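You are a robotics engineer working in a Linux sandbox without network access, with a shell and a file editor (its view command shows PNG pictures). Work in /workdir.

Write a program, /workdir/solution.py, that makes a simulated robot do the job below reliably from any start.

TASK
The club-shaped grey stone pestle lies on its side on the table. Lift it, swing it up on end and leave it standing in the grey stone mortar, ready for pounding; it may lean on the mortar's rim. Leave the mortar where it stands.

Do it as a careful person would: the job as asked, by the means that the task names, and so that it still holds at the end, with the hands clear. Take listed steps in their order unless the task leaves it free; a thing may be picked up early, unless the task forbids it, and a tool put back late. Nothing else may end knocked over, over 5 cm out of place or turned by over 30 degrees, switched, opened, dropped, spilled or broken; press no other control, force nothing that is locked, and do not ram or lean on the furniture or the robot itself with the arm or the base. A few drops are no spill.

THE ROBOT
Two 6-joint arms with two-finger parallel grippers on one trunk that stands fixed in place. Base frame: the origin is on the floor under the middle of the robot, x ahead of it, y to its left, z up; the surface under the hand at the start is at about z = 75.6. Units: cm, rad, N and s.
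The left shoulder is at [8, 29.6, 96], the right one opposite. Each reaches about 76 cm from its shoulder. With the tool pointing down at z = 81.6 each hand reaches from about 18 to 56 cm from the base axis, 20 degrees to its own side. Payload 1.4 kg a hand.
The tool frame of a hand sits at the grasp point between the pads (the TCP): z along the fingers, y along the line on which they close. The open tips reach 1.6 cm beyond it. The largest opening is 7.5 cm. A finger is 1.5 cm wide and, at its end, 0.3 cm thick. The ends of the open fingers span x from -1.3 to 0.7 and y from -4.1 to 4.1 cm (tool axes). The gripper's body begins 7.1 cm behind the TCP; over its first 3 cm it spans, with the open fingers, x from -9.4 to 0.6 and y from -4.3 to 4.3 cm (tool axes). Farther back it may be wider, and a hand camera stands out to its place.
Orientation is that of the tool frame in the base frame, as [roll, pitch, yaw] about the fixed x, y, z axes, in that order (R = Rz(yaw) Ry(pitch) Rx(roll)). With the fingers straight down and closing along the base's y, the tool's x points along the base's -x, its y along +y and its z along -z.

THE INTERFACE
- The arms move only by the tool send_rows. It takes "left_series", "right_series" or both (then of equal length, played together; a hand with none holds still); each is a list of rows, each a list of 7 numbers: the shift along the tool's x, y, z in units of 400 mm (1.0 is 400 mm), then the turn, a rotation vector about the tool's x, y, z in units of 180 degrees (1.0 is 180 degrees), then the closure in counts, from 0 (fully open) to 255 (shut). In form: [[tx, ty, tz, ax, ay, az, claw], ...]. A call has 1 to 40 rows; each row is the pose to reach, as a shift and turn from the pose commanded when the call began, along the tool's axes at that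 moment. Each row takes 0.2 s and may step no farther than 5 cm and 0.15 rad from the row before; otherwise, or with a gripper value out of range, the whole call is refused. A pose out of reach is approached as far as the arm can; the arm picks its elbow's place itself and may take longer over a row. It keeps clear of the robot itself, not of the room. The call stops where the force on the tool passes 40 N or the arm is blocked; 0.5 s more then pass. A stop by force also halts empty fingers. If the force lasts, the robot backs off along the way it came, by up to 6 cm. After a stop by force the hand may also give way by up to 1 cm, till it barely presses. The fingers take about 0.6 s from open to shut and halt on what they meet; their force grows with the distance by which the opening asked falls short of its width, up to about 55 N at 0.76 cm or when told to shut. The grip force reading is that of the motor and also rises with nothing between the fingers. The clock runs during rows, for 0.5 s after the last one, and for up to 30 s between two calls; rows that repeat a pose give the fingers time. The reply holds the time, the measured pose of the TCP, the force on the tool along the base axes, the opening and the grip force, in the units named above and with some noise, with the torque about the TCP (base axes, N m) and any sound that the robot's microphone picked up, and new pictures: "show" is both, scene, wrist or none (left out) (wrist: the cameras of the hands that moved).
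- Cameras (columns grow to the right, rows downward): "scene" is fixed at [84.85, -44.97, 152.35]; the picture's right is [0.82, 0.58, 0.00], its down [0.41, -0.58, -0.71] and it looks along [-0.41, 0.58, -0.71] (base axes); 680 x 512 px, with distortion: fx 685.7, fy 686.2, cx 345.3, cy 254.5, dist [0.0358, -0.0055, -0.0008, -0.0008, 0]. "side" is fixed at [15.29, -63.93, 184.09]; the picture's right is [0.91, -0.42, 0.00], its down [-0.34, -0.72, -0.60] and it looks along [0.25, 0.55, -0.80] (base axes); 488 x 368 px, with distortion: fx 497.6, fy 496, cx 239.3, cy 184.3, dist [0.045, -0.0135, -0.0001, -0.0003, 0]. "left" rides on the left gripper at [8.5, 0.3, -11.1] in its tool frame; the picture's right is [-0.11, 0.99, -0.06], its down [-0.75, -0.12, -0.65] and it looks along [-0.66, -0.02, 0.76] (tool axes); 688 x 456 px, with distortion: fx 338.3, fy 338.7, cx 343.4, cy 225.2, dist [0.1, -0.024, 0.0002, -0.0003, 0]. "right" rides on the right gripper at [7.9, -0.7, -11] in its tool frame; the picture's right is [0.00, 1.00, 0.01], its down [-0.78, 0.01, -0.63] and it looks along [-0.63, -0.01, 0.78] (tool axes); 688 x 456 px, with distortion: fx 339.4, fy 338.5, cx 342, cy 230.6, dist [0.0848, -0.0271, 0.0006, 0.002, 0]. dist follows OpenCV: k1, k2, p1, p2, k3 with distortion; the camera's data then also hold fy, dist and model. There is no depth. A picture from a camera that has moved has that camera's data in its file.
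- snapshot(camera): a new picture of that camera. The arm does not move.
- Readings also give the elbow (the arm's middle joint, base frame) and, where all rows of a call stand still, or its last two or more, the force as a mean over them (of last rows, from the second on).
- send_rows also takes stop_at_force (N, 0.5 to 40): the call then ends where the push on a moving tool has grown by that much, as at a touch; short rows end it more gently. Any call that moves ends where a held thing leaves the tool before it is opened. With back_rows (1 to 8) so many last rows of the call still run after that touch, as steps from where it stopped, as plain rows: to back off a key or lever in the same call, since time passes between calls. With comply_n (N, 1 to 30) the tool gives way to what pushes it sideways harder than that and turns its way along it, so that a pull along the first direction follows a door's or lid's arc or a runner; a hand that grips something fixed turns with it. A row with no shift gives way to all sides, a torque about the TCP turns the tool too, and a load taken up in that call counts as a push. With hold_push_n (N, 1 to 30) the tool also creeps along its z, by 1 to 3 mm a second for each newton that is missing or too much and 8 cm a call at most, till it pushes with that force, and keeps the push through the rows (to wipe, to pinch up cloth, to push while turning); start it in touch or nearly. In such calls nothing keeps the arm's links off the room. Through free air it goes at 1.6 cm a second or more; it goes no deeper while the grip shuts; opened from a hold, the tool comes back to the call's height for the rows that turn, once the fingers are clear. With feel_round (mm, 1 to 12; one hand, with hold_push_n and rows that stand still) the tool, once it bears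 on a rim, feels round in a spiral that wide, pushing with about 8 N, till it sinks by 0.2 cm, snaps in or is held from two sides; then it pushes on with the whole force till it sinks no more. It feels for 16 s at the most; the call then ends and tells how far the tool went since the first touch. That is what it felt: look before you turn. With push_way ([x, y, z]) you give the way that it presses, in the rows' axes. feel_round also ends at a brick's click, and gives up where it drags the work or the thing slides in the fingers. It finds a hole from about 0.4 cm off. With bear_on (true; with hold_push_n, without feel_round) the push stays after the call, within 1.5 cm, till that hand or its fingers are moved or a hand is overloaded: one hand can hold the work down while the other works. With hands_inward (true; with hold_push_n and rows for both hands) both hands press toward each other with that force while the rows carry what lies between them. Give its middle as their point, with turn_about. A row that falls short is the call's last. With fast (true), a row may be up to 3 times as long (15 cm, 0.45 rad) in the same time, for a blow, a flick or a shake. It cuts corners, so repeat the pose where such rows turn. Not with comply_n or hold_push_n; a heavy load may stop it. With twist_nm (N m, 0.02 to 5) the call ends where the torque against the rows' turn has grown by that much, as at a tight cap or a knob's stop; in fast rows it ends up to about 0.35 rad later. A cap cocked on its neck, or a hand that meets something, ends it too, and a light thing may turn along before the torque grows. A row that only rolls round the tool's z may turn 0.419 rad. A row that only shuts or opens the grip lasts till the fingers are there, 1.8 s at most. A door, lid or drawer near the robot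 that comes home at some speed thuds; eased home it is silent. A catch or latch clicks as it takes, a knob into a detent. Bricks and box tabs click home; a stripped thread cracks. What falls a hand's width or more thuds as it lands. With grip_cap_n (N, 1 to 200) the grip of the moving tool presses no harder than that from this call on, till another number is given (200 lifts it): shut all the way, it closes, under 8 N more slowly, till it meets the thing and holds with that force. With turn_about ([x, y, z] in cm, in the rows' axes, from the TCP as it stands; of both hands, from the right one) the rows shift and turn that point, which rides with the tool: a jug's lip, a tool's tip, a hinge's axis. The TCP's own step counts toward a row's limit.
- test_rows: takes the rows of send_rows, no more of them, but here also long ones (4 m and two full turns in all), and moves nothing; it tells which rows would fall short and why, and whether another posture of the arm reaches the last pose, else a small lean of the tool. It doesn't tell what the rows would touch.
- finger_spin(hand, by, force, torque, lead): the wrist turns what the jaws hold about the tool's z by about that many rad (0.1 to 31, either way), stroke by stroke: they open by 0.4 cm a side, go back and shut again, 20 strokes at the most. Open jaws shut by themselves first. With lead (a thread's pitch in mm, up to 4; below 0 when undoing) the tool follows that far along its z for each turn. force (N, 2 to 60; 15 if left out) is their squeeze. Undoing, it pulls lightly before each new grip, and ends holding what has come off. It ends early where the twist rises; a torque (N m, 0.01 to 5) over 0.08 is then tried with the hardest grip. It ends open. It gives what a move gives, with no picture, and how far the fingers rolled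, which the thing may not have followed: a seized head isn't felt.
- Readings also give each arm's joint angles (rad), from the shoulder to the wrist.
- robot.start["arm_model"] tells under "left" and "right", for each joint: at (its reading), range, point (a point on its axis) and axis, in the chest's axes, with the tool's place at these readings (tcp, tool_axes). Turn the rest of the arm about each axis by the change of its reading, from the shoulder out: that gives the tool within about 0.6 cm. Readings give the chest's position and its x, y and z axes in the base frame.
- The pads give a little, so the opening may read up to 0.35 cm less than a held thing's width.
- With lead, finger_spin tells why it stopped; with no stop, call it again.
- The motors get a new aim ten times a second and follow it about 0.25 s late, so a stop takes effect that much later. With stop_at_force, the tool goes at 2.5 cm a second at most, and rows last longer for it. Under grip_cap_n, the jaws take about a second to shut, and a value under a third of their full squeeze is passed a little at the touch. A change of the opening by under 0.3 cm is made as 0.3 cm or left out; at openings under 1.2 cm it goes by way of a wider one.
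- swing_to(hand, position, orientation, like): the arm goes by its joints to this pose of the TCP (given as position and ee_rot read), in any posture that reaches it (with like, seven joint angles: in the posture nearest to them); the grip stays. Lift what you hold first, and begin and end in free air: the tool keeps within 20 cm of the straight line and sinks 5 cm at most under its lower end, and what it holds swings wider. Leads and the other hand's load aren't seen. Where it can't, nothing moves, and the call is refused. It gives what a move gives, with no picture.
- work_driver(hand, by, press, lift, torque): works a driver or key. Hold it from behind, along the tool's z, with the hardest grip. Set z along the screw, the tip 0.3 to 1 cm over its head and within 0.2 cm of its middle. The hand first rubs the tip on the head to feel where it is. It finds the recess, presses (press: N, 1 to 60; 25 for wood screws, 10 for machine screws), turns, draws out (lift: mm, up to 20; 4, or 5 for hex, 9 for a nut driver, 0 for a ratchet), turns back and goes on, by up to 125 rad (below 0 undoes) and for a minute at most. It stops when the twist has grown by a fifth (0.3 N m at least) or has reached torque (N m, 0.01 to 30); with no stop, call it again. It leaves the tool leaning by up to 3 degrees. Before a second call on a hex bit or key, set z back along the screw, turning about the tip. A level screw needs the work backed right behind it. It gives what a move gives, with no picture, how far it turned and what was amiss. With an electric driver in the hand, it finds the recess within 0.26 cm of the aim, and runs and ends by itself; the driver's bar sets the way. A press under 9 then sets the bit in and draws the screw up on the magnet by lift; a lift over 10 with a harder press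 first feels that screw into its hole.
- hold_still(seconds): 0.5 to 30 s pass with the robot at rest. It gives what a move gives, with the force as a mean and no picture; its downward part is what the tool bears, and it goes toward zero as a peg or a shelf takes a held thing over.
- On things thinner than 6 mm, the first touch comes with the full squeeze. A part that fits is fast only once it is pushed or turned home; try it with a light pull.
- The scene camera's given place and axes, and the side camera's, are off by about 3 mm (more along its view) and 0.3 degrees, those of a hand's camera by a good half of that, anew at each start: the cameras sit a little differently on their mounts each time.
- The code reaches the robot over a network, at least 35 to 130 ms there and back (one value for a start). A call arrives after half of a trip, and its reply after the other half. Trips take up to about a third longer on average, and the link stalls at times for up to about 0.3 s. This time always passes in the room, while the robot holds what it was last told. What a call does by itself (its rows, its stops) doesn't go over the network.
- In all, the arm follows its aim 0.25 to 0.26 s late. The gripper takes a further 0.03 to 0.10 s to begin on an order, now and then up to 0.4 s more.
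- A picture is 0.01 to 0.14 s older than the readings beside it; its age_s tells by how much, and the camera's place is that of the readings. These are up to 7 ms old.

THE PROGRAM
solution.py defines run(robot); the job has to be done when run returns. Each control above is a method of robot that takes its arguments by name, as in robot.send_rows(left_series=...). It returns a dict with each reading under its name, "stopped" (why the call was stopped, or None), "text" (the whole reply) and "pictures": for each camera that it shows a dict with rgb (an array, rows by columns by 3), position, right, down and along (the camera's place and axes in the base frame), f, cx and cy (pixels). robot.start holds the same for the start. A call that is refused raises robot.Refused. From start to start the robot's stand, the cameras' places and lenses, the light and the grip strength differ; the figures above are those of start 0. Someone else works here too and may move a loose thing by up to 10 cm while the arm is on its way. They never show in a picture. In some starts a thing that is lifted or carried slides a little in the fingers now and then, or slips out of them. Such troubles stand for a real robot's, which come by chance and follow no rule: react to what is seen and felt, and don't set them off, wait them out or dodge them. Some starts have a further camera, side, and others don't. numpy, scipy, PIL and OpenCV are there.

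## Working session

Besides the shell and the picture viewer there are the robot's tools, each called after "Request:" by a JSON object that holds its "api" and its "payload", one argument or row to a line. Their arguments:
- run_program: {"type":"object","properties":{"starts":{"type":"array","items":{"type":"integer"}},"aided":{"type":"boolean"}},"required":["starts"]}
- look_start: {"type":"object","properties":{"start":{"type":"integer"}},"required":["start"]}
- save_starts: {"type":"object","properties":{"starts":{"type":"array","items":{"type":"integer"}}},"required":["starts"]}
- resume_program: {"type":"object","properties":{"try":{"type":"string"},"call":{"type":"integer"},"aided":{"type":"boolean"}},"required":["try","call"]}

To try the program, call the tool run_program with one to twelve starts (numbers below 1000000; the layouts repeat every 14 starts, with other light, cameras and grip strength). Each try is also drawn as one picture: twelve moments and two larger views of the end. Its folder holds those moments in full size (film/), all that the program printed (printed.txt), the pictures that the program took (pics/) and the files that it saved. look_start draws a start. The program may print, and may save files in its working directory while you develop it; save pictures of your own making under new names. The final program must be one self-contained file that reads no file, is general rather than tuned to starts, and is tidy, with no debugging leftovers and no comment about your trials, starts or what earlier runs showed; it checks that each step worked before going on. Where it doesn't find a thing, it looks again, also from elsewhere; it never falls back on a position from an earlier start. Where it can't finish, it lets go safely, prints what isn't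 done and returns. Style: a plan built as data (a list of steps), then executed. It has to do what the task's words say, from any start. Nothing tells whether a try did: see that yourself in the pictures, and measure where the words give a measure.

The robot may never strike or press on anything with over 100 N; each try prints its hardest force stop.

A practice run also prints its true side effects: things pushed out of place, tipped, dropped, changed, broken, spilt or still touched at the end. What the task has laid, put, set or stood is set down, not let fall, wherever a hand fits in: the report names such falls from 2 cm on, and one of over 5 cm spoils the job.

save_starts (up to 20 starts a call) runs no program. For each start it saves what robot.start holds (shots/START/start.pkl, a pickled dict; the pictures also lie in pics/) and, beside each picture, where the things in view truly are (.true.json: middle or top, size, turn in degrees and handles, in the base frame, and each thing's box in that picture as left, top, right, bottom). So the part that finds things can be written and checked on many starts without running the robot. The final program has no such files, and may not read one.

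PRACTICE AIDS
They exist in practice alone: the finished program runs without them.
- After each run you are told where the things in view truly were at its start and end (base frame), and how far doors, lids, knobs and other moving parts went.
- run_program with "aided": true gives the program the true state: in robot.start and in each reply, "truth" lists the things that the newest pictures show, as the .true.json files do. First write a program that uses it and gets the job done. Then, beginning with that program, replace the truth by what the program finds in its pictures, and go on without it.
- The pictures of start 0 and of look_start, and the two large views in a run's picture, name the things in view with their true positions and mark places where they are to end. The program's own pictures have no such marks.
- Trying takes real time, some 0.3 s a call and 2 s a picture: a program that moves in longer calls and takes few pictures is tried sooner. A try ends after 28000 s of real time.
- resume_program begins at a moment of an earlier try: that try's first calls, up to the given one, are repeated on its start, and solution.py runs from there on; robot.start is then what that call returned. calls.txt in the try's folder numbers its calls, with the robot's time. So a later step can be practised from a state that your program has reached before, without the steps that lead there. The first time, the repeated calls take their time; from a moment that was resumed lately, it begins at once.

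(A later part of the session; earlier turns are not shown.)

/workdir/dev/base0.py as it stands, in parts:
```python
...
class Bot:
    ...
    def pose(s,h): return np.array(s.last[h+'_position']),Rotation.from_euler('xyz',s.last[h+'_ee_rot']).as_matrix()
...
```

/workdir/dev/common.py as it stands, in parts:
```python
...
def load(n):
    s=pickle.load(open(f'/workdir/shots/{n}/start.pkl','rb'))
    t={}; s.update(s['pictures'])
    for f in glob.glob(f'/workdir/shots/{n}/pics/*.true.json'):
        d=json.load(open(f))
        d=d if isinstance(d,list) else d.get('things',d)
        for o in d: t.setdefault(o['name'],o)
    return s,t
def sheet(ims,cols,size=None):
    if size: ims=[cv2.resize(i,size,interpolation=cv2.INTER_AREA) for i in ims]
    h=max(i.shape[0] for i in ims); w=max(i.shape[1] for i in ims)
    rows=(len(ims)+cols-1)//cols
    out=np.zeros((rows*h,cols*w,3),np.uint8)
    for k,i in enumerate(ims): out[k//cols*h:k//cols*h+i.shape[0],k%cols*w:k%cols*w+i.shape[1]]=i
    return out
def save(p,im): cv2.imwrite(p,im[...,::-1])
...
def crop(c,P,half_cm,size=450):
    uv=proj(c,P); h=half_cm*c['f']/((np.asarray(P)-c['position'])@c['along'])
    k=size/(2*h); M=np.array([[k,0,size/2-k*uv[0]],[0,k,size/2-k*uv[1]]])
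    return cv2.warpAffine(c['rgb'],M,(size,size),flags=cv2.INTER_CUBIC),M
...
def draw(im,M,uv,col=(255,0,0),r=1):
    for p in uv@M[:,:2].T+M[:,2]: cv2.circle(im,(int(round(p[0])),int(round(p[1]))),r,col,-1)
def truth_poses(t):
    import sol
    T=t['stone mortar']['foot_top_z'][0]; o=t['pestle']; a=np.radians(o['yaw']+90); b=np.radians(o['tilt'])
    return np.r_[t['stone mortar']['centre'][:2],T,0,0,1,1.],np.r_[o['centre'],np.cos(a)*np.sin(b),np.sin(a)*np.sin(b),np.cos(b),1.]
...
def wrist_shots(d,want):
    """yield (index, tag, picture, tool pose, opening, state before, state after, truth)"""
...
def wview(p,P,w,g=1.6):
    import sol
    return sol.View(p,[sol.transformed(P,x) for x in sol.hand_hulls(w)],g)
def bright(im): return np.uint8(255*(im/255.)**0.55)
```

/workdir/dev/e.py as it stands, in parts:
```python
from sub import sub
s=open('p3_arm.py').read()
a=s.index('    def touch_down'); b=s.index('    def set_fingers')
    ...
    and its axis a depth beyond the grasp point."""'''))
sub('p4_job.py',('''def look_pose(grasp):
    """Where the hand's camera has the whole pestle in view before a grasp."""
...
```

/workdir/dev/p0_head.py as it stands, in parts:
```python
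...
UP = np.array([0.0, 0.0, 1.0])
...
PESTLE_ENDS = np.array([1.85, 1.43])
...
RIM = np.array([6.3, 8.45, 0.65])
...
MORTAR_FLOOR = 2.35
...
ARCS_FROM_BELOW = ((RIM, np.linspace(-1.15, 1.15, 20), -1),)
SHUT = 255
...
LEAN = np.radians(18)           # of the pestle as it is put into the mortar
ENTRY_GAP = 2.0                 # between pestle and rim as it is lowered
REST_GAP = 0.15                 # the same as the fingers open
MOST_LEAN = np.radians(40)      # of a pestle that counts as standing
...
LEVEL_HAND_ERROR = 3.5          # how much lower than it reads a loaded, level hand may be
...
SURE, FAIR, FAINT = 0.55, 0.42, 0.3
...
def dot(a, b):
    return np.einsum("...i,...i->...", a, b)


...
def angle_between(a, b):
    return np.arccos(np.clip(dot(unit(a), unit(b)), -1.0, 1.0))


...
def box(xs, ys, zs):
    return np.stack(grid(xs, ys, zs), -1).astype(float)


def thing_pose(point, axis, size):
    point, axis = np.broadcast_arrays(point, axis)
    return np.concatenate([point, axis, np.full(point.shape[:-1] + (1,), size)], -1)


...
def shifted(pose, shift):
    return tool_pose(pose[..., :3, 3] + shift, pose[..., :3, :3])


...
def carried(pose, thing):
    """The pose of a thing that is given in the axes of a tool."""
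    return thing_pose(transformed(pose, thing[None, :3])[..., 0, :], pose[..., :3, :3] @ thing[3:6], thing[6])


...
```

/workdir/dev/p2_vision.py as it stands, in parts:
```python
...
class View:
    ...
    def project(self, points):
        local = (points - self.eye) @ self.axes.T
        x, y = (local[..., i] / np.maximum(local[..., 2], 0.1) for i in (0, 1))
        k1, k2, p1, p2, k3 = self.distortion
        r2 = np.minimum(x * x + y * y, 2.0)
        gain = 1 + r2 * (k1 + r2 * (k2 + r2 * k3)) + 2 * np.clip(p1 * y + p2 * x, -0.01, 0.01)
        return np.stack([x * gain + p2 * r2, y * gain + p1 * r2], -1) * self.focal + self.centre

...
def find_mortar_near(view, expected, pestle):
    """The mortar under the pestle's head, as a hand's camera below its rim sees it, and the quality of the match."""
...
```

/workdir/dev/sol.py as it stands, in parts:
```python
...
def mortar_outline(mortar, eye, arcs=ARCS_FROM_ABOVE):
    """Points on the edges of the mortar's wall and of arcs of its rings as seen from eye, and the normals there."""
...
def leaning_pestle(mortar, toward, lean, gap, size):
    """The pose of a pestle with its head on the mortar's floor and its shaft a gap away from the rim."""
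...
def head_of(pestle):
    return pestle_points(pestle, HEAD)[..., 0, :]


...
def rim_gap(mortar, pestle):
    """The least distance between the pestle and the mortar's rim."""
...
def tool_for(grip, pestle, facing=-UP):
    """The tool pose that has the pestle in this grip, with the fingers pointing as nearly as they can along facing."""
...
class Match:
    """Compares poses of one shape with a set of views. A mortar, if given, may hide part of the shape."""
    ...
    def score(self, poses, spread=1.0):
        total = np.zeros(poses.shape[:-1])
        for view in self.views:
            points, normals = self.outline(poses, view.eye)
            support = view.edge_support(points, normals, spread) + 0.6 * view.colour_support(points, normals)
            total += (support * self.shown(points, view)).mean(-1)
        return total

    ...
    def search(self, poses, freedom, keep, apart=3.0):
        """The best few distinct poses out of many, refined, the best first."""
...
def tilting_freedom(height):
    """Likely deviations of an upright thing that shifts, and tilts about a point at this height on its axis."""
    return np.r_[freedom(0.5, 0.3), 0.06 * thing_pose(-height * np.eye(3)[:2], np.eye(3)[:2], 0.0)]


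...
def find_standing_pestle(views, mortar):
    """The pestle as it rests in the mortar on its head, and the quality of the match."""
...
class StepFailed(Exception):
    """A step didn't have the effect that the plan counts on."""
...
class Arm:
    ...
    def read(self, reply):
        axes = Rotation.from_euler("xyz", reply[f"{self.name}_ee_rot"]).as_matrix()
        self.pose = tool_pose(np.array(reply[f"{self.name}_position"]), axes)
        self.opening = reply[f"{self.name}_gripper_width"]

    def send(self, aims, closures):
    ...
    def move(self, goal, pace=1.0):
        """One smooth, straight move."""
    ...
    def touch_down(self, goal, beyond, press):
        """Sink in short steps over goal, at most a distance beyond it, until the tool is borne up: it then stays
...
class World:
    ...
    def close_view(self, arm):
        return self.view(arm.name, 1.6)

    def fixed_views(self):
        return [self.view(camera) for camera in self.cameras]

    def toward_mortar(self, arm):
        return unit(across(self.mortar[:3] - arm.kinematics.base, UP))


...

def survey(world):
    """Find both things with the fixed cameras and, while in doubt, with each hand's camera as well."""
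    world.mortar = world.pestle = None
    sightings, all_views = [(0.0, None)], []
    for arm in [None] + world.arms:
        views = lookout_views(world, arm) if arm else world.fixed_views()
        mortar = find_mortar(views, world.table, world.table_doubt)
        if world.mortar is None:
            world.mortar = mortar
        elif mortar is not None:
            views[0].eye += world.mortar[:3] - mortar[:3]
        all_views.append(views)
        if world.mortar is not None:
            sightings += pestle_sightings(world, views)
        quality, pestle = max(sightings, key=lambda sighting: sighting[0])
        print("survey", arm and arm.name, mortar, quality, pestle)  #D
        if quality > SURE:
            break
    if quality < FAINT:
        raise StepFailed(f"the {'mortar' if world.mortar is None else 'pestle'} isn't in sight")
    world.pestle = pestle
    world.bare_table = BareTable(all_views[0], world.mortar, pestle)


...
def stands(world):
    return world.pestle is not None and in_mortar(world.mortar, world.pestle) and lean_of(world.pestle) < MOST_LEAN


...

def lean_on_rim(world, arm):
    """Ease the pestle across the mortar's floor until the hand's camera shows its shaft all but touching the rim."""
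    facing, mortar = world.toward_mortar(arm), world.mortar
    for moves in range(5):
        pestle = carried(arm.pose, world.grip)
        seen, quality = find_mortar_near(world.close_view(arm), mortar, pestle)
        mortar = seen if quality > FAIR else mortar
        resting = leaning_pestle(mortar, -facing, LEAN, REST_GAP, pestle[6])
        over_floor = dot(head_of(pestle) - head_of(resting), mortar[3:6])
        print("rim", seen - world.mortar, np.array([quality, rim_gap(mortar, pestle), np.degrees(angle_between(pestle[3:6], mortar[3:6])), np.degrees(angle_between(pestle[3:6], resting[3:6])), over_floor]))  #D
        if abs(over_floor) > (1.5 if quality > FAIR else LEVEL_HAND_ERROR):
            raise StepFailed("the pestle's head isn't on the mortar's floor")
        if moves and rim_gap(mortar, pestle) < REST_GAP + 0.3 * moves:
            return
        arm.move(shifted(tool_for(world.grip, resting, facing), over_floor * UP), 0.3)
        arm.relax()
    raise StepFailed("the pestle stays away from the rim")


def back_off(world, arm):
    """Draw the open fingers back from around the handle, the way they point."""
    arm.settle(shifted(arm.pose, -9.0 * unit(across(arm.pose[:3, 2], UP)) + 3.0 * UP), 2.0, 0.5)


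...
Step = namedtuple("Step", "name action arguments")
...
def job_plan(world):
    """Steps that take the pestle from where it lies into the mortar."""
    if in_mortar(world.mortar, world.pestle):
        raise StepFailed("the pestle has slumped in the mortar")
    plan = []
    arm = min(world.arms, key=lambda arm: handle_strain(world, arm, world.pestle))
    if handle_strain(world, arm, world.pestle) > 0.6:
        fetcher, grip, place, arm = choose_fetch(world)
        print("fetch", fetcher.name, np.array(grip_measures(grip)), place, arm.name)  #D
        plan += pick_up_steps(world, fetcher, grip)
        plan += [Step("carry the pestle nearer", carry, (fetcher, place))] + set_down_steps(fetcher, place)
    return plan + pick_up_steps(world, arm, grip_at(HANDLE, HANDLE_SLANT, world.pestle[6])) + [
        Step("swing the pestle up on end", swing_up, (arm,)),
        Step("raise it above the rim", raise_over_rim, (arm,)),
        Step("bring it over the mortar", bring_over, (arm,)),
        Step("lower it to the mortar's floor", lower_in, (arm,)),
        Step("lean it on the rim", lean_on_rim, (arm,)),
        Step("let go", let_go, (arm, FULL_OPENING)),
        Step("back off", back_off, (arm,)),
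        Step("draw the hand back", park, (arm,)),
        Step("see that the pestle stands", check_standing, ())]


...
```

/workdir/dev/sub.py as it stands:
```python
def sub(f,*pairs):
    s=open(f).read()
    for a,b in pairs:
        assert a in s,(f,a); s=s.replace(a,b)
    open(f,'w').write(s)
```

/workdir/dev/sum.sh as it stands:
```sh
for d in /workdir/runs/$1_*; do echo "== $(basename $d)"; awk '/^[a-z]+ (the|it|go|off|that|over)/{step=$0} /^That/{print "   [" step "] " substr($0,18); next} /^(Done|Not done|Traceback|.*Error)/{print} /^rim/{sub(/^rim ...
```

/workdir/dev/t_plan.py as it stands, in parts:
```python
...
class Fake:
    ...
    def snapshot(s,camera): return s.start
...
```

View /workdir/runs/008_start7/film.png

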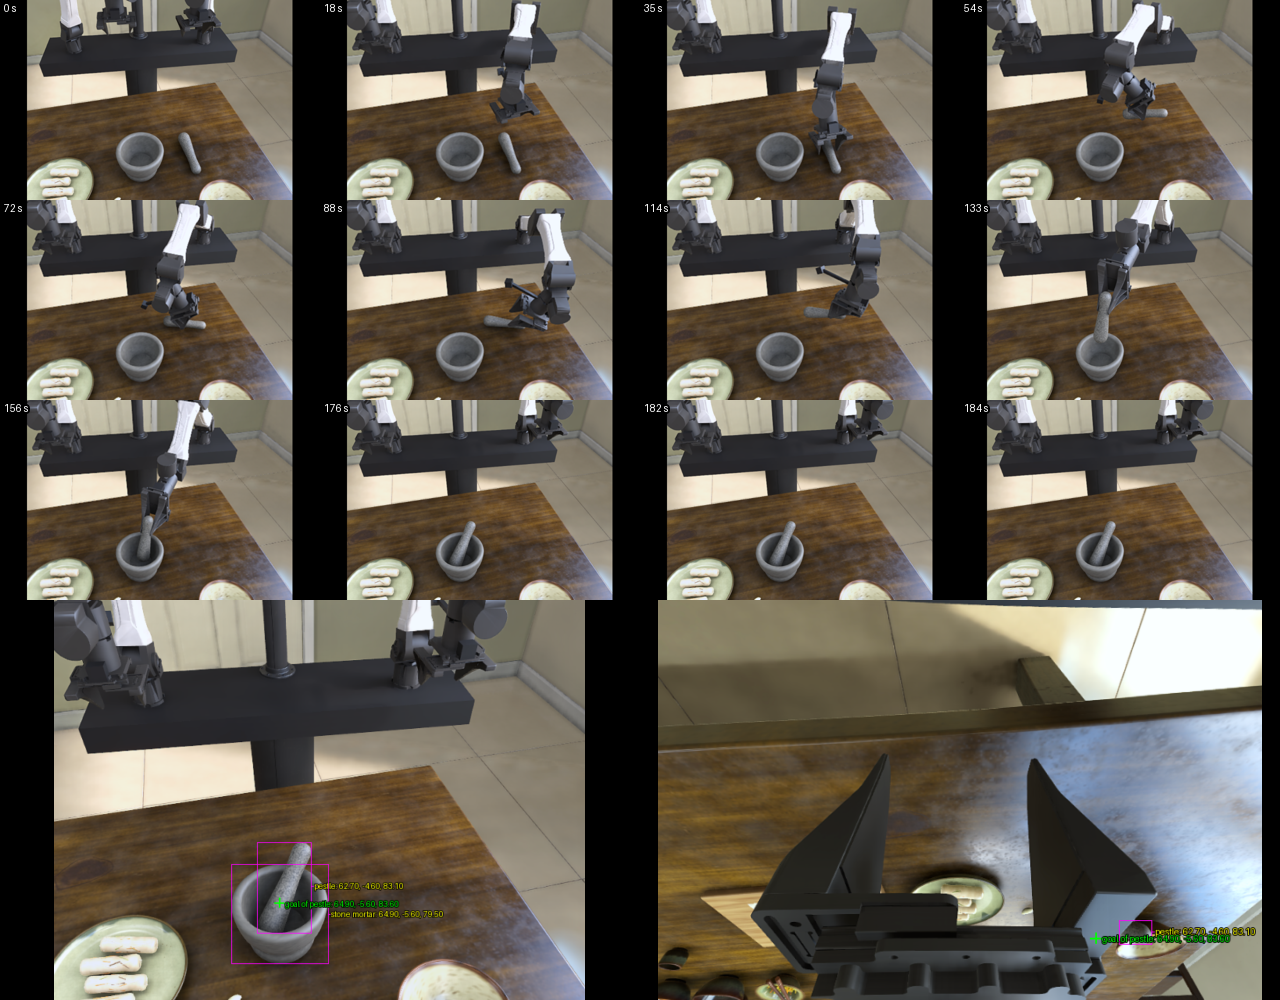

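```bash
cd /workdir; sed -n 106,112p runs/008_start7/calls.txt | cut -c1-100; cat > solution.py <<'E'
def run(robot):
    def go(tag, rows):
        r = robot.send_rows(left_series=rows, show='wrist')
        t = {o['name']: o for o in r['truth']} if isinstance(r['truth'], list) else {o['name']: o for o in r['truth']['things']}
        p = t.get('pestle', {})
        print(tag, r['left_gripper_width'], p.get('centre'), p.get('tilt'), p.get('yaw'))
    for c in (175, 162, 150, 135, 100, 0):
        go(c, [[0]*6+[c]]*3)
E
```

```text
106 157.7 s snapshot
107 159.1 s send_rows
108 160.5 s send_rows
109 160.5 s snapshot
110 164.1 s send_rows
111 167.0 s send_rows
112 172.4 s send_rows
```

Request:
{"api": "resume_program", "payload": {
  "try": "008_start7",
  "call": 108,
  "aided": true
}}

```text
start 7: the program ran to its end; ended at 168 s after 6 calls; force stops 0; side effects: none; picture: runs/009_start7/film.png
truly, at the start (base frame, cm): pestle middle [62.6, 10.4, 76.8], turned -85.0 degrees; stone mortar middle [64.9, -5.6, 79.5], turned -78.0 degrees
truly, at the end (base frame, cm): pestle middle [62.6, -4.6, 83.2], turned -130.0 degrees; stone mortar middle [64.9, -5.6, 79.5], turned -78.0 degrees; garlic clove middle [75.0, -13.6, 75.5], turned -54.0 degrees; spring roll middle [64.5, -28.6, 76.8], turned -100.0 degrees; mango chunk middle [81.2, 14.7, 77.0], turned -160.0 degrees; small speckled bowl middle [82.7, 15.3, 77.7], turned -41.0 degrees; spring roll middle [70.6, -29.5, 76.8], turned -96.0 degrees; dinner plate middle [69.1, -29.7, 76.1], turned -95.0 degrees; spring roll middle [67.5, -30.7, 76.8], turned -93.0 degrees; mango chunk middle [84.0, 14.2, 76.8], turned -41.0 degrees; mango chunk middle [83.0, 16.9, 76.7], turned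 80.0 degrees; spring roll middle [73.7, -30.8, 76.8], turned -89.0 degrees
175 2.78 [61.8, -3.6, 84.9] 20 -127.0
162 2.75 [61.8, -3.6, 84.9] 20 -127.0
150 3.07 [62.6, -4.6, 83.2] 51 -130.0
135 3.57 [62.6, -4.6, 83.2] 51 -130.0
100 4.55 [62.6, -4.6, 83.2] 51 -130.0
0 7.45 [62.6, -4.6, 83.2] 51 -130.0
```

```bash
cd /workdir; cat > solution.py <<'E'
def run(robot):
    def go(tag, rows):
        r = robot.send_rows(left_series=rows, show='wrist')
        t = {o['name']: o for o in r['truth']} if isinstance(r['truth'], list) else {o['name']: o for o in r['truth']['things']}
        p = t.get('pestle', {})
        print(tag, r['left_gripper_width'], r['left_force'], p.get('centre'), p.get('tilt'), p.get('yaw'), t.get('stone mortar', {}).get('centre'))
    go('push', [[0, 0, -k * 0.2 / 40, 0, 0, 0, 255] for k in range(1, 6)])
    go('relax', [[0, 0, 0.3 / 40, 0, 0, 0, 255]] * 2)
    for c in (162, 150, 100, 0):
        go(c, [[0]*6+[c]]*3)
    for k in range(3):
        robot.hold_still(seconds=20)
        go('wait', [[0]*7])
E
```

```text
(no output)
```

Request:
{"api": "resume_program", "payload": {
  "try": "008_start7",
  "call": 108,
  "aided": true
}}

```text
start 7: the program ran to its end; ended at 233 s after 12 calls; force stops 0; side effects: none; picture: runs/010_start7/film.png
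truly, at the start (base frame, cm): pestle middle [62.6, 10.4, 76.8], turned -85.0 degrees; stone mortar middle [64.9, -5.6, 79.5], turned -78.0 degrees
truly, at the end (base frame, cm): pestle middle [61.4, -3.4, 84.8], turned -129.0 degrees; stone mortar middle [64.9, -5.6, 79.5], turned -78.0 degrees; garlic clove middle [75.0, -13.6, 75.5], turned -54.0 degrees; spring roll middle [64.5, -28.6, 76.8], turned -100.0 degrees; mango chunk middle [81.2, 14.7, 77.0], turned -160.0 degrees; small speckled bowl middle [82.7, 15.3, 77.7], turned -41.0 degrees; spring roll middle [70.6, -29.5, 76.8], turned -96.0 degrees; dinner plate middle [69.1, -29.7, 76.1], turned -95.0 degrees; mango chunk middle [84.0, 14.2, 76.8], turned -41.0 degrees; spring roll middle [67.5, -30.7, 76.8], turned -93.0 degrees; mango chunk middle [83.0, 16.9, 76.7], turned 80.0 degrees; spring roll middle [73.7, -30.8, 76.8], turned -89.0 degrees
push 2.75 [11.3, -6.7, -6.6] [61.4, -3.4, 84.9] 21 -128.0 [64.9, -5.6, 79.5]
relax 2.75 [4.7, -3.2, -2.8] [61.4, -3.4, 84.9] 21 -128.0 [64.9, -5.6, 79.5]
162 2.75 [3.2, -2.1, -3.3] [61.4, -3.4, 84.8] 21 -129.0 [64.9, -5.6, 79.5]
150 3.04 [2.2, -1.8, -2.0] [61.4, -3.4, 84.8] 21 -129.0 [64.9, -5.6, 79.5]
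100 4.55 [2.0, -1.8, -2.4] [61.4, -3.4, 84.8] 21 -129.0 [64.9, -5.6, 79.5]
0 7.51 [2.8, -1.7, -2.5] [61.4, -3.4, 84.8] 21 -129.0 [64.9, -5.6, 79.5]
wait 7.51 [3.8, -1.8, -1.8] [61.4, -3.4, 84.8] 21 -129.0 [64.9, -5.6, 79.5]
wait 7.51 [2.3, -1.0, -2.5] [61.4, -3.4, 84.8] 21 -129.0 [64.9, -5.6, 79.5]
wait 7.51 [3.0, -1.7, -1.8] [61.4, -3.4, 84.8] 21 -129.0 [64.9, -5.6, 79.5]
```

```bash
cd /workdir/dev; export OMP_NUM_THREADS=1 OPENBLAS_NUM_THREADS=1; for s in 2 6 9 8 10 7; do sed -n '/see that the/,$p' ../runs/008_start$s/out.txt | grep ^survey | head -3 | sed -E 's/ +0\. +0\. +1\. / /' | cut -c1-140; done; cat > t1.py <<'E'
from common import *; import sol
ims=[]
for i,tag,p,P,w,st,st2,T in wrist_shots('008_start4','lean_on_rim'):
    v=wview(p,P,w); im=bright(p['rgb']); pe=sol.carried(P,st['grip'])
    m,q=sol.find_mortar_near(v,st['mortar'] if not ims else m,pe); print(m,q)
    draw(im,np.eye(3)[:2],v.project(sol.mortar_outline(m,v.eye,sol.ARCS_FROM_BELOW)[0]),r=2)
    ims.append(cv2.resize(im,(400,265)))
for d in (2,6,9):
    L=pickle.load(open(f'/workdir/runs/008_start{d}/log.pkl','rb'))
    S=[(rep,st) for tag,rep,st in L if tag.startswith('check_standing') and rep.get('pictures')]
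    m=[st['mortar'] for tag,rep,st in L if tag.startswith('back_off')][0]
    for rep,st in S[:4 if d==2 else 3]:
        (n,p),=rep['pictures'].items(); ims.append(cv2.resize(crop(p,m[:3]+[0,0,8],16,400)[0][67:332],(400,265)))
save('a.png',sheet(ims,4))
E
python t1.py
```

```text
survey None [67.91 -3.79 77.07    1.01] 0.4887725901225675 [64.78 -1.34 86.45 -0.43  0.24  0.87  0.95]
survey left [68.98 -5.67 76.9    1.02] 0.5702677756341569 [66.84 -3.06 84.85 -0.65  0.55  0.52  1.02]
survey None [67.92 -3.8  77.07    1.01] 0.49492239690343 [64.79 -1.32 86.43 -0.43  0.23  0.87  0.96]
survey None [62.59  1.49 75.49    1.  ] 0.4098847486546539 [59.01  3.47 85.04 -0.32  0.17  0.93  0.99]
survey left [61.87  2.05 75.3    0.99] 0.5384865497666131 [60.56  2.35 83.51 -0.63  0.5   0.59  0.99]
survey right None 0.5384865497666131 [60.56  2.35 83.51 -0.63  0.5   0.59  0.99]
survey None [65.57 -2.33 76.84    1.  ] 0.532869736340509 [61.85 -0.45 86.57 -0.3   0.12  0.95  0.97]
survey left None 0.5899135392150237 [62.03 -0.94 87.14 -0.18  0.08  0.98  1.01]
survey None [66.04  0.73 76.64    1.01] 0.5626421037063654 [62.69  3.06 85.94 -0.45  0.23  0.86  0.99]
survey None [57.1  -8.75 76.51    1.  ] 0.5552304746086779 [54.39 -5.88 86.34 -0.34  0.29  0.89  0.97]
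survey None [64.99 -5.65 75.58    1.  ] 0.6999501723550923 [62.69 -4.55 83.52 -0.63  0.48  0.61  0.97]
survey None [64.99 -5.65 75.58    1.  ] 0.7397636353617403 [62.73 -4.59 83.46 -0.63  0.48  0.61  0.98]
survey None [64.99 -5.65 75.58    1.  ] 0.735460056358335 [62.74 -4.59 83.46 -0.63  0.48  0.61  0.98]
[ 6.21207518e+01 -7.69460700e+00  7.45652235e+01  1.78268328e-02
 -7.18256706e-02  9.97257879e-01  1.00872501e+00] 0.6686150933907931
[ 6.39180150e+01 -8.12476046e+00  7.50063892e+01  3.41580425e-02
 -3.59178137e-02  9.98770814e-01  1.00872501e+00] 0.6243919084929241
```

View /workdir/dev/a.png

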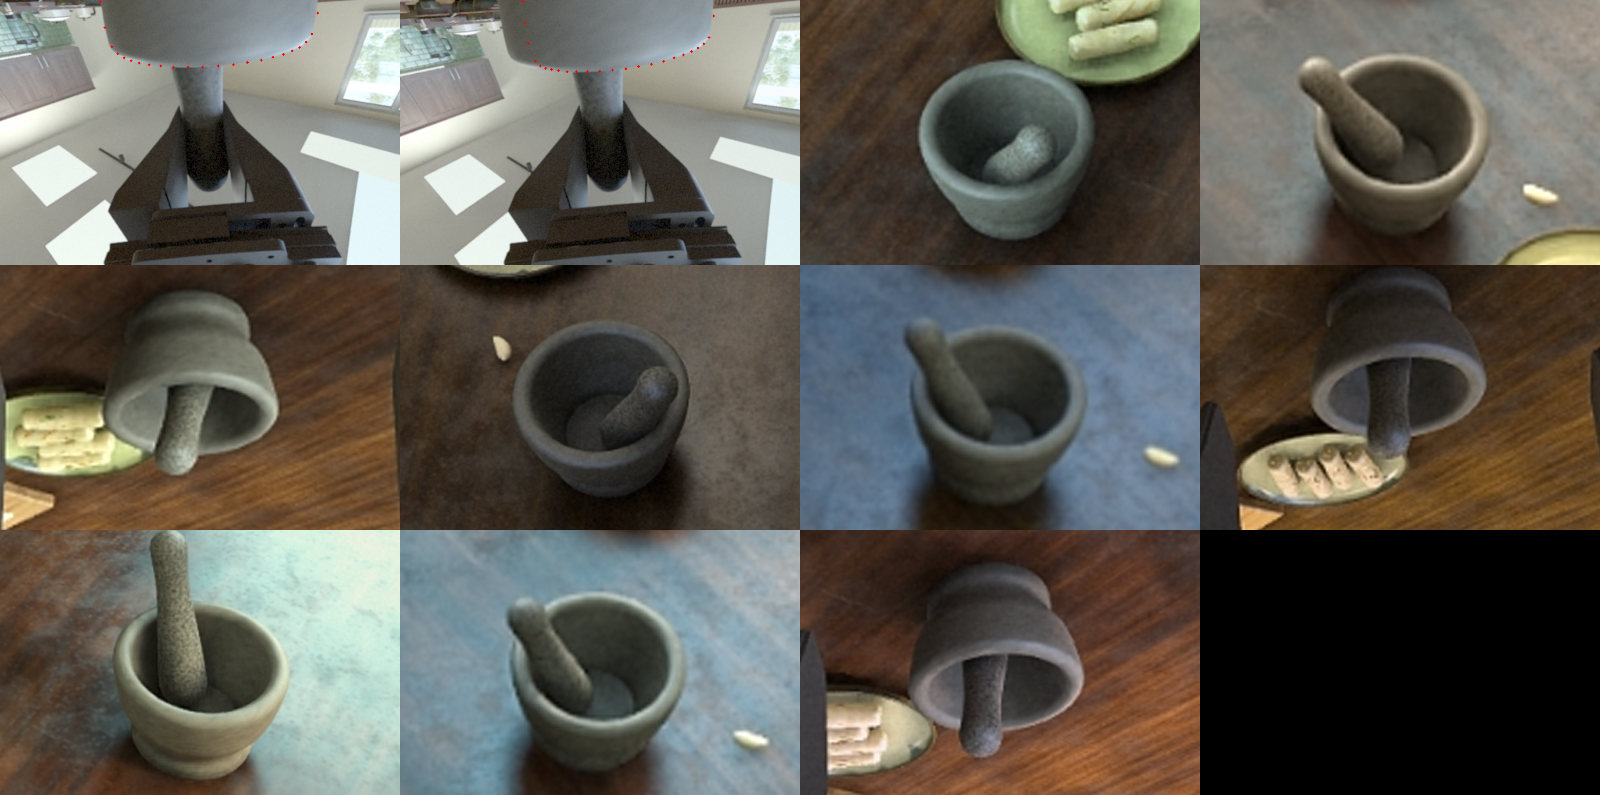

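```bash
cd /workdir/dev; export OMP_NUM_THREADS=1 OPENBLAS_NUM_THREADS=1; cat > t2.py <<'E'
from common import *
from sol import *
import sol
np.set_printoptions(precision=2,suppress=True,linewidth=200)
for d,k in (('007_start3',0),('008_start4',0),('008_start4',1)):
    i,tag,p,P,w,st,st2,T=list(wrist_shots(d,'lean_on_rim'))[k]
    view=wview(p,P,w); pe=carried(P,st['grip']); expected=st['mortar']
    for arcs in (ARCS_FROM_BELOW,((RIM, 1.15*np.sinh(np.linspace(-1.5,1.5,24))/np.sinh(1.5), -1),)):
        match = Match(lambda mortar, eye: mortar_outline(mortar, eye, arcs), [view])
        shifts = np.arange(-2.4, 2.5, 0.3)
        foot = np.r_[expected[:2], head_of(pe)[2] - PESTLE_ENDS[0] - MORTAR_FLOOR]
        poses = thing_pose(foot + box(shifts, shifts, shifts), expected[3:6], expected[6])
        found = match.search(poses, tilting_freedom(RIM[1] * expected[6]), 12, 0.8)
        tm,tp=truth_poses(T); tp[3:5]*=-1
        print(d,k,round(rim_gap(tm,tp),2),' '.join('%.1f:%.2f'%(rim_gap(m,pe),match.score(m)) for m in found))
E
python t2.py
python - <<'E'
from sub import sub
s=open('p4_job.py').read()
a=s.index('def lean_on_rim'); b=s.index('def back_off')
s=s[:a]+'''def sight_rim(world, arm, gap):
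    """The tool pose that has the pestle on the mortar's floor and a gap from its rim, by the hand's own camera."""
    facing, pestle = world.toward_mortar(arm), carried(arm.pose, world.grip)
    mortar, quality = find_mortar_near(world.close_view(arm), world.mortar, pestle)
    print("rim", mortar - world.mortar, np.array([quality, rim_gap(mortar, pestle), np.degrees(angle_between(pestle[3:6], mortar[3:6])), dot(head_of(pestle) - mortar[:3], mortar[3:6]) - 4.2]))  #D
    resting = leaning_pestle(mortar if quality > FAIR else world.mortar, -facing, LEAN, gap, pestle[6])
    goal = tool_for(world.grip, resting, facing)
    if abs(goal[2, 3] - arm.pose[2, 3]) > LEVEL_HAND_ERROR:
        raise StepFailed("the pestle's head isn't on the mortar's floor")
    return goal


def seat(world, arm):
    """Bring the pestle near the rim, and make sure that it is the mortar's floor that bears it."""
    goal = sight_rim(world, arm, SEAT_GAP)
    arm.move(shifted(goal, (arm.pose[2, 3] - goal[2, 3]) * UP), 0.3)
    arm.touch_down(goal, LEVEL_HAND_ERROR, 0.2)


def lean_on_rim(world, arm):
    way = -world.toward_mortar(arm)
    sight_rim(world, arm, 0.0)
    start = arm.pose
    for k in range(12):
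        arm.send([shifted(arm.aim, 0.2 * way)] * 4, [SHUT] * 4)
        print("push %.2f %.2f %.1f" % (dot(arm.pose[:3, 3] - start[:3, 3], way), dot(arm.aim[:3, 3] - arm.pose[:3, 3], way), -dot(arm.force, way)))
        world.robot.snapshot(camera="side")


'''+s[b:]
s=s.replace('''        Step("lean it on''','''        Step("seat it near the rim", seat, (arm,)),
        Step("lean it on''')
s=s.replace('''    survey(world)
    if not stands(world):''','''    pestle, quality = find_standing_pestle(world.fixed_views(), world.mortar)
    print("standing", pestle, quality)  #D
    world.pestle = pestle
    if quality < FAINT or not stands(world):''')
open('p4_job.py','w').write(s)
sub('p3_arm.py',('''        self.opening = reply[f"{self.name}_gripper_width"]''','''        self.opening, self.force = reply[f"{self.name}_gripper_width"], np.array(reply[f"{self.name}_force"])'''))
sub('p0_head.py',('ENTRY_GAP = 2.0','ENTRY_GAP = 2.6'),('REST_GAP = 0.15                 # the same as the fingers open','SEAT_GAP = 0.9                  # the same before it is eased against the rim'))
E
sh mk.sh
```

```text
007_start3 0 1.14 1.2:0.64 1.2:0.64 1.2:0.62 1.3:0.59 -0.2:0.57 -0.3:0.57 -0.2:0.56 0.9:0.52 -0.5:0.51 2.3:0.47 2.2:0.36 2.1:0.35
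007_start3 0 1.14 1.2:0.65 1.2:0.64 1.2:0.61 -0.9:0.60 -0.3:0.58 -0.0:0.56 0.6:0.56 1.4:0.55 1.5:0.53 2.2:0.49 2.2:0.47 2.3:0.46
008_start4 0 0.32 0.4:0.55 0.5:0.55 0.4:0.55 0.5:0.55 0.4:0.54 0.5:0.54 1.6:0.38 1.5:0.36 1.2:0.35 2.8:0.34 -0.0:0.32 0.5:0.13
008_start4 0 0.32 -0.2:0.55 -0.1:0.54 0.5:0.54 0.5:0.54 0.6:0.52 0.1:0.51 0.7:0.49 1.8:0.43 -0.3:0.42 1.5:0.40 1.4:0.29 2.8:0.29
008_start4 1 0.33 0.5:0.50 0.6:0.50 0.5:0.49 0.0:0.49 0.4:0.48 1.5:0.42 1.9:0.40 1.3:0.38 2.3:0.38 -0.0:0.36 0.6:0.35 -0.6:0.33
008_start4 1 0.33 -0.4:0.55 0.5:0.53 0.5:0.52 0.6:0.51 0.2:0.49 1.4:0.45 1.8:0.44 1.4:0.41 2.5:0.38 0.4:0.35 -1.0:0.35 1.8:0.35
```

Request:
{"api": "run_program", "payload": {
  "starts": [3,5,7,4,12,13],
  "aided": true
}}

```text
start 3: the program ran to its end; ended at 189 s after 130 calls; force stops 0; side effects: none; picture: runs/011_start3/film.png
truly, at the start (base frame, cm): pestle middle [61.2, -0.6, 77.3], turned -94.0 degrees; stone mortar middle [60.3, -17.2, 80.0], turned -76.0 degrees
truly, at the end (base frame, cm): pestle middle [56.1, -14.1, 85.3], turned -131.0 degrees; stone mortar middle [59.3, -16.7, 80.0], turned -80.0 degrees; spring roll middle [60.2, -36.6, 77.3], turned -108.0 degrees

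start 5: the program ran to its end; ended at 186 s after 128 calls; force stops 0; side effects: none; picture: runs/011_start5/film.png
truly, at the start (base frame, cm): pestle middle [63.0, 1.7, 77.3], turned -96.0 degrees; stone mortar middle [61.6, -12.8, 80.0], turned -94.0 degrees
truly, at the end (base frame, cm): pestle middle [58.4, -9.7, 85.3], turned -138.0 degrees; stone mortar middle [61.4, -12.6, 80.0], turned -93.0 degrees; spring roll middle [58.2, -36.7, 77.3], turned -155.0 degrees; spring roll middle [58.2, -40.4, 77.3], turned -148.0 degrees; dinner plate middle [59.9, -41.2, 76.6], turned -150.0 degrees; spring roll middle [61.0, -42.3, 77.3], turned -151.0 degrees

start 7: the program ran to its end; ended at 191 s after 135 calls; force stops 0; side effects: none; picture: runs/011_start7/film.png
truly, at the start (base frame, cm): pestle middle [62.6, 10.4, 76.8], turned -85.0 degrees; stone mortar middle [64.9, -5.6, 79.5], turned -78.0 degrees
truly, at the end (base frame, cm): pestle middle [61.1, -3.3, 84.7], turned -131.0 degrees; stone mortar middle [64.6, -5.5, 79.5], turned -80.0 degrees

start 4: the program ran to its end; ended at 190 s after 128 calls; force stops 0; side effects: none; picture: runs/011_start4/film.png
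truly, at the start (base frame, cm): pestle middle [60.3, 6.7, 78.0], turned -87.0 degrees; stone mortar middle [60.7, -8.7, 80.7], turned -90.0 degrees; spring roll middle [68.3, -35.4, 78.0], turned -51.0 degrees; spring roll middle [71.9, -34.5, 78.0], turned -44.0 degrees; dinner plate middle [72.2, -32.7, 77.3], turned -46.0 degrees; spring roll middle [73.0, -31.3, 78.0], turned -47.0 degrees; garlic clove middle [71.9, -17.8, 76.7], turned -56.0 degrees; spring roll middle [76.1, -29.9, 78.0], turned -40.0 degrees; mango chunk middle [78.6, 15.3, 78.2], turned 161.0 degrees; small speckled bowl middle [80.1, 14.8, 78.9], turned -79.0 degrees
truly, at the end (base frame, cm): pestle middle [56.4, -6.4, 86.1], turned -113.0 degrees; stone mortar middle [60.0, -8.4, 80.7], turned -92.0 degrees

start 12: the program ran to its end; ended at 163 s after 78 calls; force stops 0; side effects: none; picture: runs/011_start12/film.png
truly, at the start (base frame, cm): pestle middle [64.0, 13.9, 77.8], turned -88.0 degrees; stone mortar middle [66.0, -2.4, 80.6], turned -90.0 degrees; spring roll middle [65.2, -21.5, 77.9], turned -121.0 degrees; spring roll middle [67.3, -24.6, 77.9], turned -114.0 degrees; dinner plate middle [69.1, -24.3, 77.2], turned -116.0 degrees; spring roll middle [70.7, -24.6, 77.9], turned -117.0 degrees; spring roll middle [73.1, -27.0, 77.9], turned -110.0 degrees; garlic clove middle [75.0, -10.8, 76.6], turned -57.0 degrees; spring roll wrapper middle [71.3, -55.9, 77.8], its own corners [[62.0, -48.3, 77.8], [63.7, -65.2, 77.8], [80.7, -63.4, 77.8], [78.9, -46.5, 77.8]], 100% lying open; rolling board middle [71.3, -55.9, 77.0], turned -88.0 degrees
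truly, at the end (base frame, cm): pestle middle [59.3, 12.8, 77.8], turned 159.0 degrees; stone mortar middle [66.0, -2.4, 80.6], turned -90.0 degrees

start 13: the program ran to its end; ended at 234 s after 159 calls; force stops 0; side effects: none; picture: runs/011_start13/film.png
truly, at the start (base frame, cm): pestle middle [64.9, 14.0, 77.1], turned -87.0 degrees; stone mortar middle [67.2, -1.7, 79.8], turned -89.0 degrees; spring roll middle [65.8, -24.8, 77.1], turned -118.0 degrees; spring roll middle [68.0, -27.8, 77.1], turned -111.0 degrees; dinner plate middle [69.8, -27.4, 76.4], turned -113.0 degrees; spring roll middle [71.3, -27.6, 77.1], turned -114.0 degrees; spring roll middle [73.8, -29.9, 77.1], turned -107.0 degrees; garlic clove middle [76.1, -10.6, 75.8], turned -57.0 degrees; spring roll wrapper middle [72.7, -55.7, 77.1], its own corners [[63.3, -48.2, 77.1], [65.3, -65.1, 77.1], [82.2, -63.2, 77.1], [80.2, -46.3, 77.1]], 100% lying open; rolling board middle [72.7, -55.7, 76.2], turned -87.0 degrees
truly, at the end (base frame, cm): pestle middle [63.2, 0.5, 85.0], turned -114.0 degrees; stone mortar middle [66.9, -1.3, 79.8], turned -87.0 degrees
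```

```bash
cd /workdir/dev; sh sum.sh 011 1; cat > t4.py <<'E'
import re,glob,sys,numpy as np,sol
for d in sorted(glob.glob(f'/workdir/runs/{sys.argv[1]}_*')):
    R=[]; cur=None; m0=None
    for l in open(d+'/out.txt'):
        if l.startswith('push'): cur=[float(x) for x in l.split()[1:]]
        elif l.startswith('      T') and cur:
            v=[float(x) for x in re.findall(r'-?\d+\.?\d*',l)][1:]; m=np.r_[v[5:7],v[7]-4.4,0,0,1,1]; a=np.radians(v[3]-90); b=np.radians(v[4])
            m0=m if m0 is None else m0
            p=np.r_[v[:3],np.cos(a)*np.sin(b),np.sin(a)*np.sin(b),np.cos(b),1]
            R.append(cur+[sol.rim_gap(m,p)-0.22,np.linalg.norm(m-m0),v[4]]); cur=None
    print(d[-8:])
    for n,r in zip(('moved','lead','force','gap','mortar','lean'),np.array(R).T): print('  %6s'%n,' '.join('%5.2f'%x if n not in('force','lean') else '%5.1f'%x for x in r))
E
python t4.py 011; grep -vE "^      \.|^draw|^      T .*(side|scene)" ../runs/011_start12/out.txt | head -32 | cut -c1-150
```

```text
== 011_start12
   [swing the pestle up on end]  stopped in row 12 (left hand): the held thing left the tool; the commanded pose is now the measured one
   [find the mortar and the pestle]  the pestle or the mortar is out of reach
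Not done: the pestle isn't seen standing in the mortar (the pestle or the mortar is out of reach).
      T 78 side [[59.3, 12.8, 77.8], 159.0, 92] [66.0, -2.4, 80.6]
== 011_start13
   [lift the pestle]  stopped in row 6 (left hand): the held thing left the tool; the commanded pose is now the measured one
rim [ 0.69  2.28 18.63 -0.4 ]
rim [ 0.65  0.89 19.4  -0.34]
Done: the pestle stands in the mortar and leans by 25 degrees.
      T 159 side [[63.2, 0.5, 85.0], -114.0, 25] [66.9, -1.3, 79.8]
== 011_start3
rim [ 0.68  1.97 18.   -0.17]
rim [ 0.73  0.9  19.38 -0.12]
Done: the pestle stands in the mortar and leans by 22 degrees.
      T 130 side [[56.1, -14.1, 85.3], -131.0, 22] [59.3, -16.7, 80.0]
== 011_start4
rim [ 0.62  0.96 21.07  0.21]
rim [ 0.62  1.13 18.91  0.11]
Done: the pestle stands in the mortar and leans by 23 degrees.
      T 128 side [[56.4, -6.4, 86.1], -113.0, 21] [60.0, -8.4, 80.7]
== 011_start5
rim [ 0.7   2.92 13.63 -0.19]
rim [ 0.74  1.09 18.14 -0.26]
Done: the pestle stands in the mortar and leans by 25 degrees.
      T 128 side [[58.4, -9.7, 85.3], -138.0, 25] [61.4, -12.6, 80.0]
== 011_start7
rim [ 0.69  3.48 14.76 -0.1 ]
rim [ 0.75  1.02 18.2  -0.25]
Done: the pestle stands in the mortar and leans by 25 degrees.
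      T 135 side [[61.1, -3.3, 84.7], -131.0, 25] [64.6, -5.5, 79.5]
_start12
_start13
   moved  0.02  0.16  0.37  0.56  0.78  1.00  1.04  1.15  1.38  1.57  1.73  1.94
    lead  0.20  0.26  0.25  0.26  0.24  0.22  0.38  0.47  0.44  0.45  0.49  0.48
   force   4.1   3.4   6.0   5.0   5.5   5.0  10.7  11.9  12.5  12.6  11.0  11.8
     gap  0.96  0.83  0.67  0.54  0.33  0.11  0.11  0.04  0.08  0.09 -0.04  0.01
  mortar  0.00  0.00  0.00  0.00  0.00  0.00  0.00  0.10  0.14  0.28  0.36  0.50
    lean  21.0  22.0  22.0  22.0  22.0  22.0  22.0  23.0  24.0  25.0  25.0  26.0
1_start3
   moved  0.08  0.20  0.32  0.52  0.66  0.70  0.89  1.10  1.30  1.48  1.65  1.81
    lead  0.13  0.21  0.30  0.29  0.36  0.51  0.53  0.51  0.51  0.53  0.56  0.60
   force   4.1   4.7   6.4   5.9   8.9  11.9  12.6  11.5  12.4  13.1  12.2  12.9
     gap  0.50  0.42  0.38  0.16  0.03  0.11 -0.00  0.10 -0.02  0.05  0.05 -0.06
  mortar  0.00  0.00  0.00  0.00  0.00  0.10  0.20  0.41  0.61  0.82  0.95  1.08
    lean  20.0  20.0  21.0  21.0  21.0  21.0  21.0  21.0  21.0  21.0  21.0  21.0
1_start4
   moved  0.04  0.16  0.25  0.49  0.64  0.73  0.85  1.03  1.18  1.33  1.62  1.76
    lead  0.18  0.26  0.37  0.33  0.37  0.49  0.56  0.59  0.63  0.69  0.60  0.65
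   force   3.6   5.0   5.6   5.4   7.2   9.0  11.3  13.3  12.4  12.8  10.6  11.4
     gap  0.66  0.53  0.46  0.20  0.07  0.09  0.05  0.05  0.02  0.04  0.09 -0.01
  mortar  0.00  0.00  0.00  0.00  0.00  0.00  0.10  0.22  0.32  0.45  0.67  0.76
    lean  17.0  17.0  18.0  18.0  18.0  19.0  19.0  19.0  20.0  20.0  21.0  21.0
1_start5
   moved  0.05  0.18  0.36  0.49  0.76  0.94  1.14  1.25  1.34  1.46  1.67  1.84
    lead  0.14  0.21  0.23  0.30  0.23  0.25  0.25  0.34  0.45  0.53  0.52  0.55
   force   3.2   5.3   6.4   4.9   5.0   5.3   5.9   7.6  10.1  10.7  11.2  11.7
     gap  1.12  0.99  0.86  0.79  0.52  0.32  0.18  0.05  0.05 -0.02  0.02 -0.04
  mortar  0.00  0.00  0.00  0.00  0.00  0.00  0.00  0.00  0.00  0.10  0.22  0.28
    lean  21.0  22.0  22.0  22.0  22.0  22.0  22.0  22.0  22.0  23.0  24.0  24.0
1_start7
   moved  0.04  0.11  0.29  0.56  0.71  0.89  1.04  1.12  1.29  1.50  1.62  1.81
    lead  0.15  0.29  0.30  0.24  0.28  0.31  0.36  0.48  0.51  0.50  0.57  0.59
   force   3.3   4.9   4.8   5.3   5.4   5.6   5.9  11.0  11.2  12.4  10.9  11.5
     gap  0.95  0.87  0.74  0.53  0.39  0.18  0.10  0.11  0.04  0.00 -0.05 -0.03
  mortar  0.00  0.00  0.00  0.00  0.00  0.00  0.00  0.00  0.00  0.20  0.22  0.32
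    lean  19.0  19.0  20.0  20.0  20.0  20.0  20.0  21.0  22.0  23.0  23.0  25.0
find the mortar and the pestle
survey None [66.18 -2.56 76.22  0.    0.    1.    1.01] 0.665171809616905 [64.04 13.82 77.65  1.    0.04 -0.04  1.01]
fetch left [-1.2   0.63  0.  ] [50.5  13.5  77.97  0.34  0.94 -0.04  1.01] left
reach over the pestle
mortar [66.18 -2.57 76.23  0.    0.    1.    1.01] 1.8570771 0.5976701709195293 0.5970943976142639
      T 8 left [[64.0, 13.9, 77.8], -88.0, 92] [66.0, -2.4, 80.6]
sight [63.93 14.25 76.99  0.99  0.09 -0.07  1.02] 0.5958834491402546
grip the pestle
      T 11 left [[64.0, 13.9, 77.8], -88.0, 92] [66.0, -2.4, 80.6]
sight [64.47 13.92 77.23  0.99  0.06 -0.11  1.01] 0.5017585893400105
felt 75.81902097910937
grip [-1.19  0.62 -0.07  3.36] 3.29
lift the pestle
      T 26 left [[63.7, 13.7, 80.9], -89.0, 90] [66.0, -2.4, 80.6]
    [-0.54  0.62 -0.07] [-0.58  0.62 -0.03] [0.38 0.39 0.3  0.3 ]
hold [-0.49 -0.15  0.26 -0.81 -0.    0.58  1.01] [-0.54  0.62 -0.07] 0.30385001859406924
carry the pestle nearer
      T 30 left [[50.0, 12.6, 80.5], -23.0, 90] [66.0, -2.4, 80.6]
    [-0.61  0.62 -0.07] [-1.    0.6   0.15] [0.45 0.51 0.38 0.38]
hold [-0.54 -0.13  0.3  -0.81 -0.01  0.58  1.01] [-0.61  0.62 -0.07] 0.3764542716011098
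lay the pestle down
let go
reach over the pestle
mortar [66.15 -2.57 75.84  0.    0.    1.    1.01] 2.0 0.5538114399375519 0.5615413062447965
      T 49 left [[50.4, 12.5, 77.9], -23.0, 92] [66.0, -2.4, 80.6]
sight [50.28 12.51 77.59  0.34  0.94 -0.09  1.03] 0.7093045488488794
grip the pestle
      T 52 left [[50.4, 12.5, 77.9], -23.0, 92] [66.0, -2.4, 80.6]
sight [50.94 12.75 78.21  0.34  0.93 -0.11  1.01] 0.6319743962484191
felt 76.66038014181758
grip [ 3.01 -0.46  0.42  2.77] 2.76
lift the pestle
```

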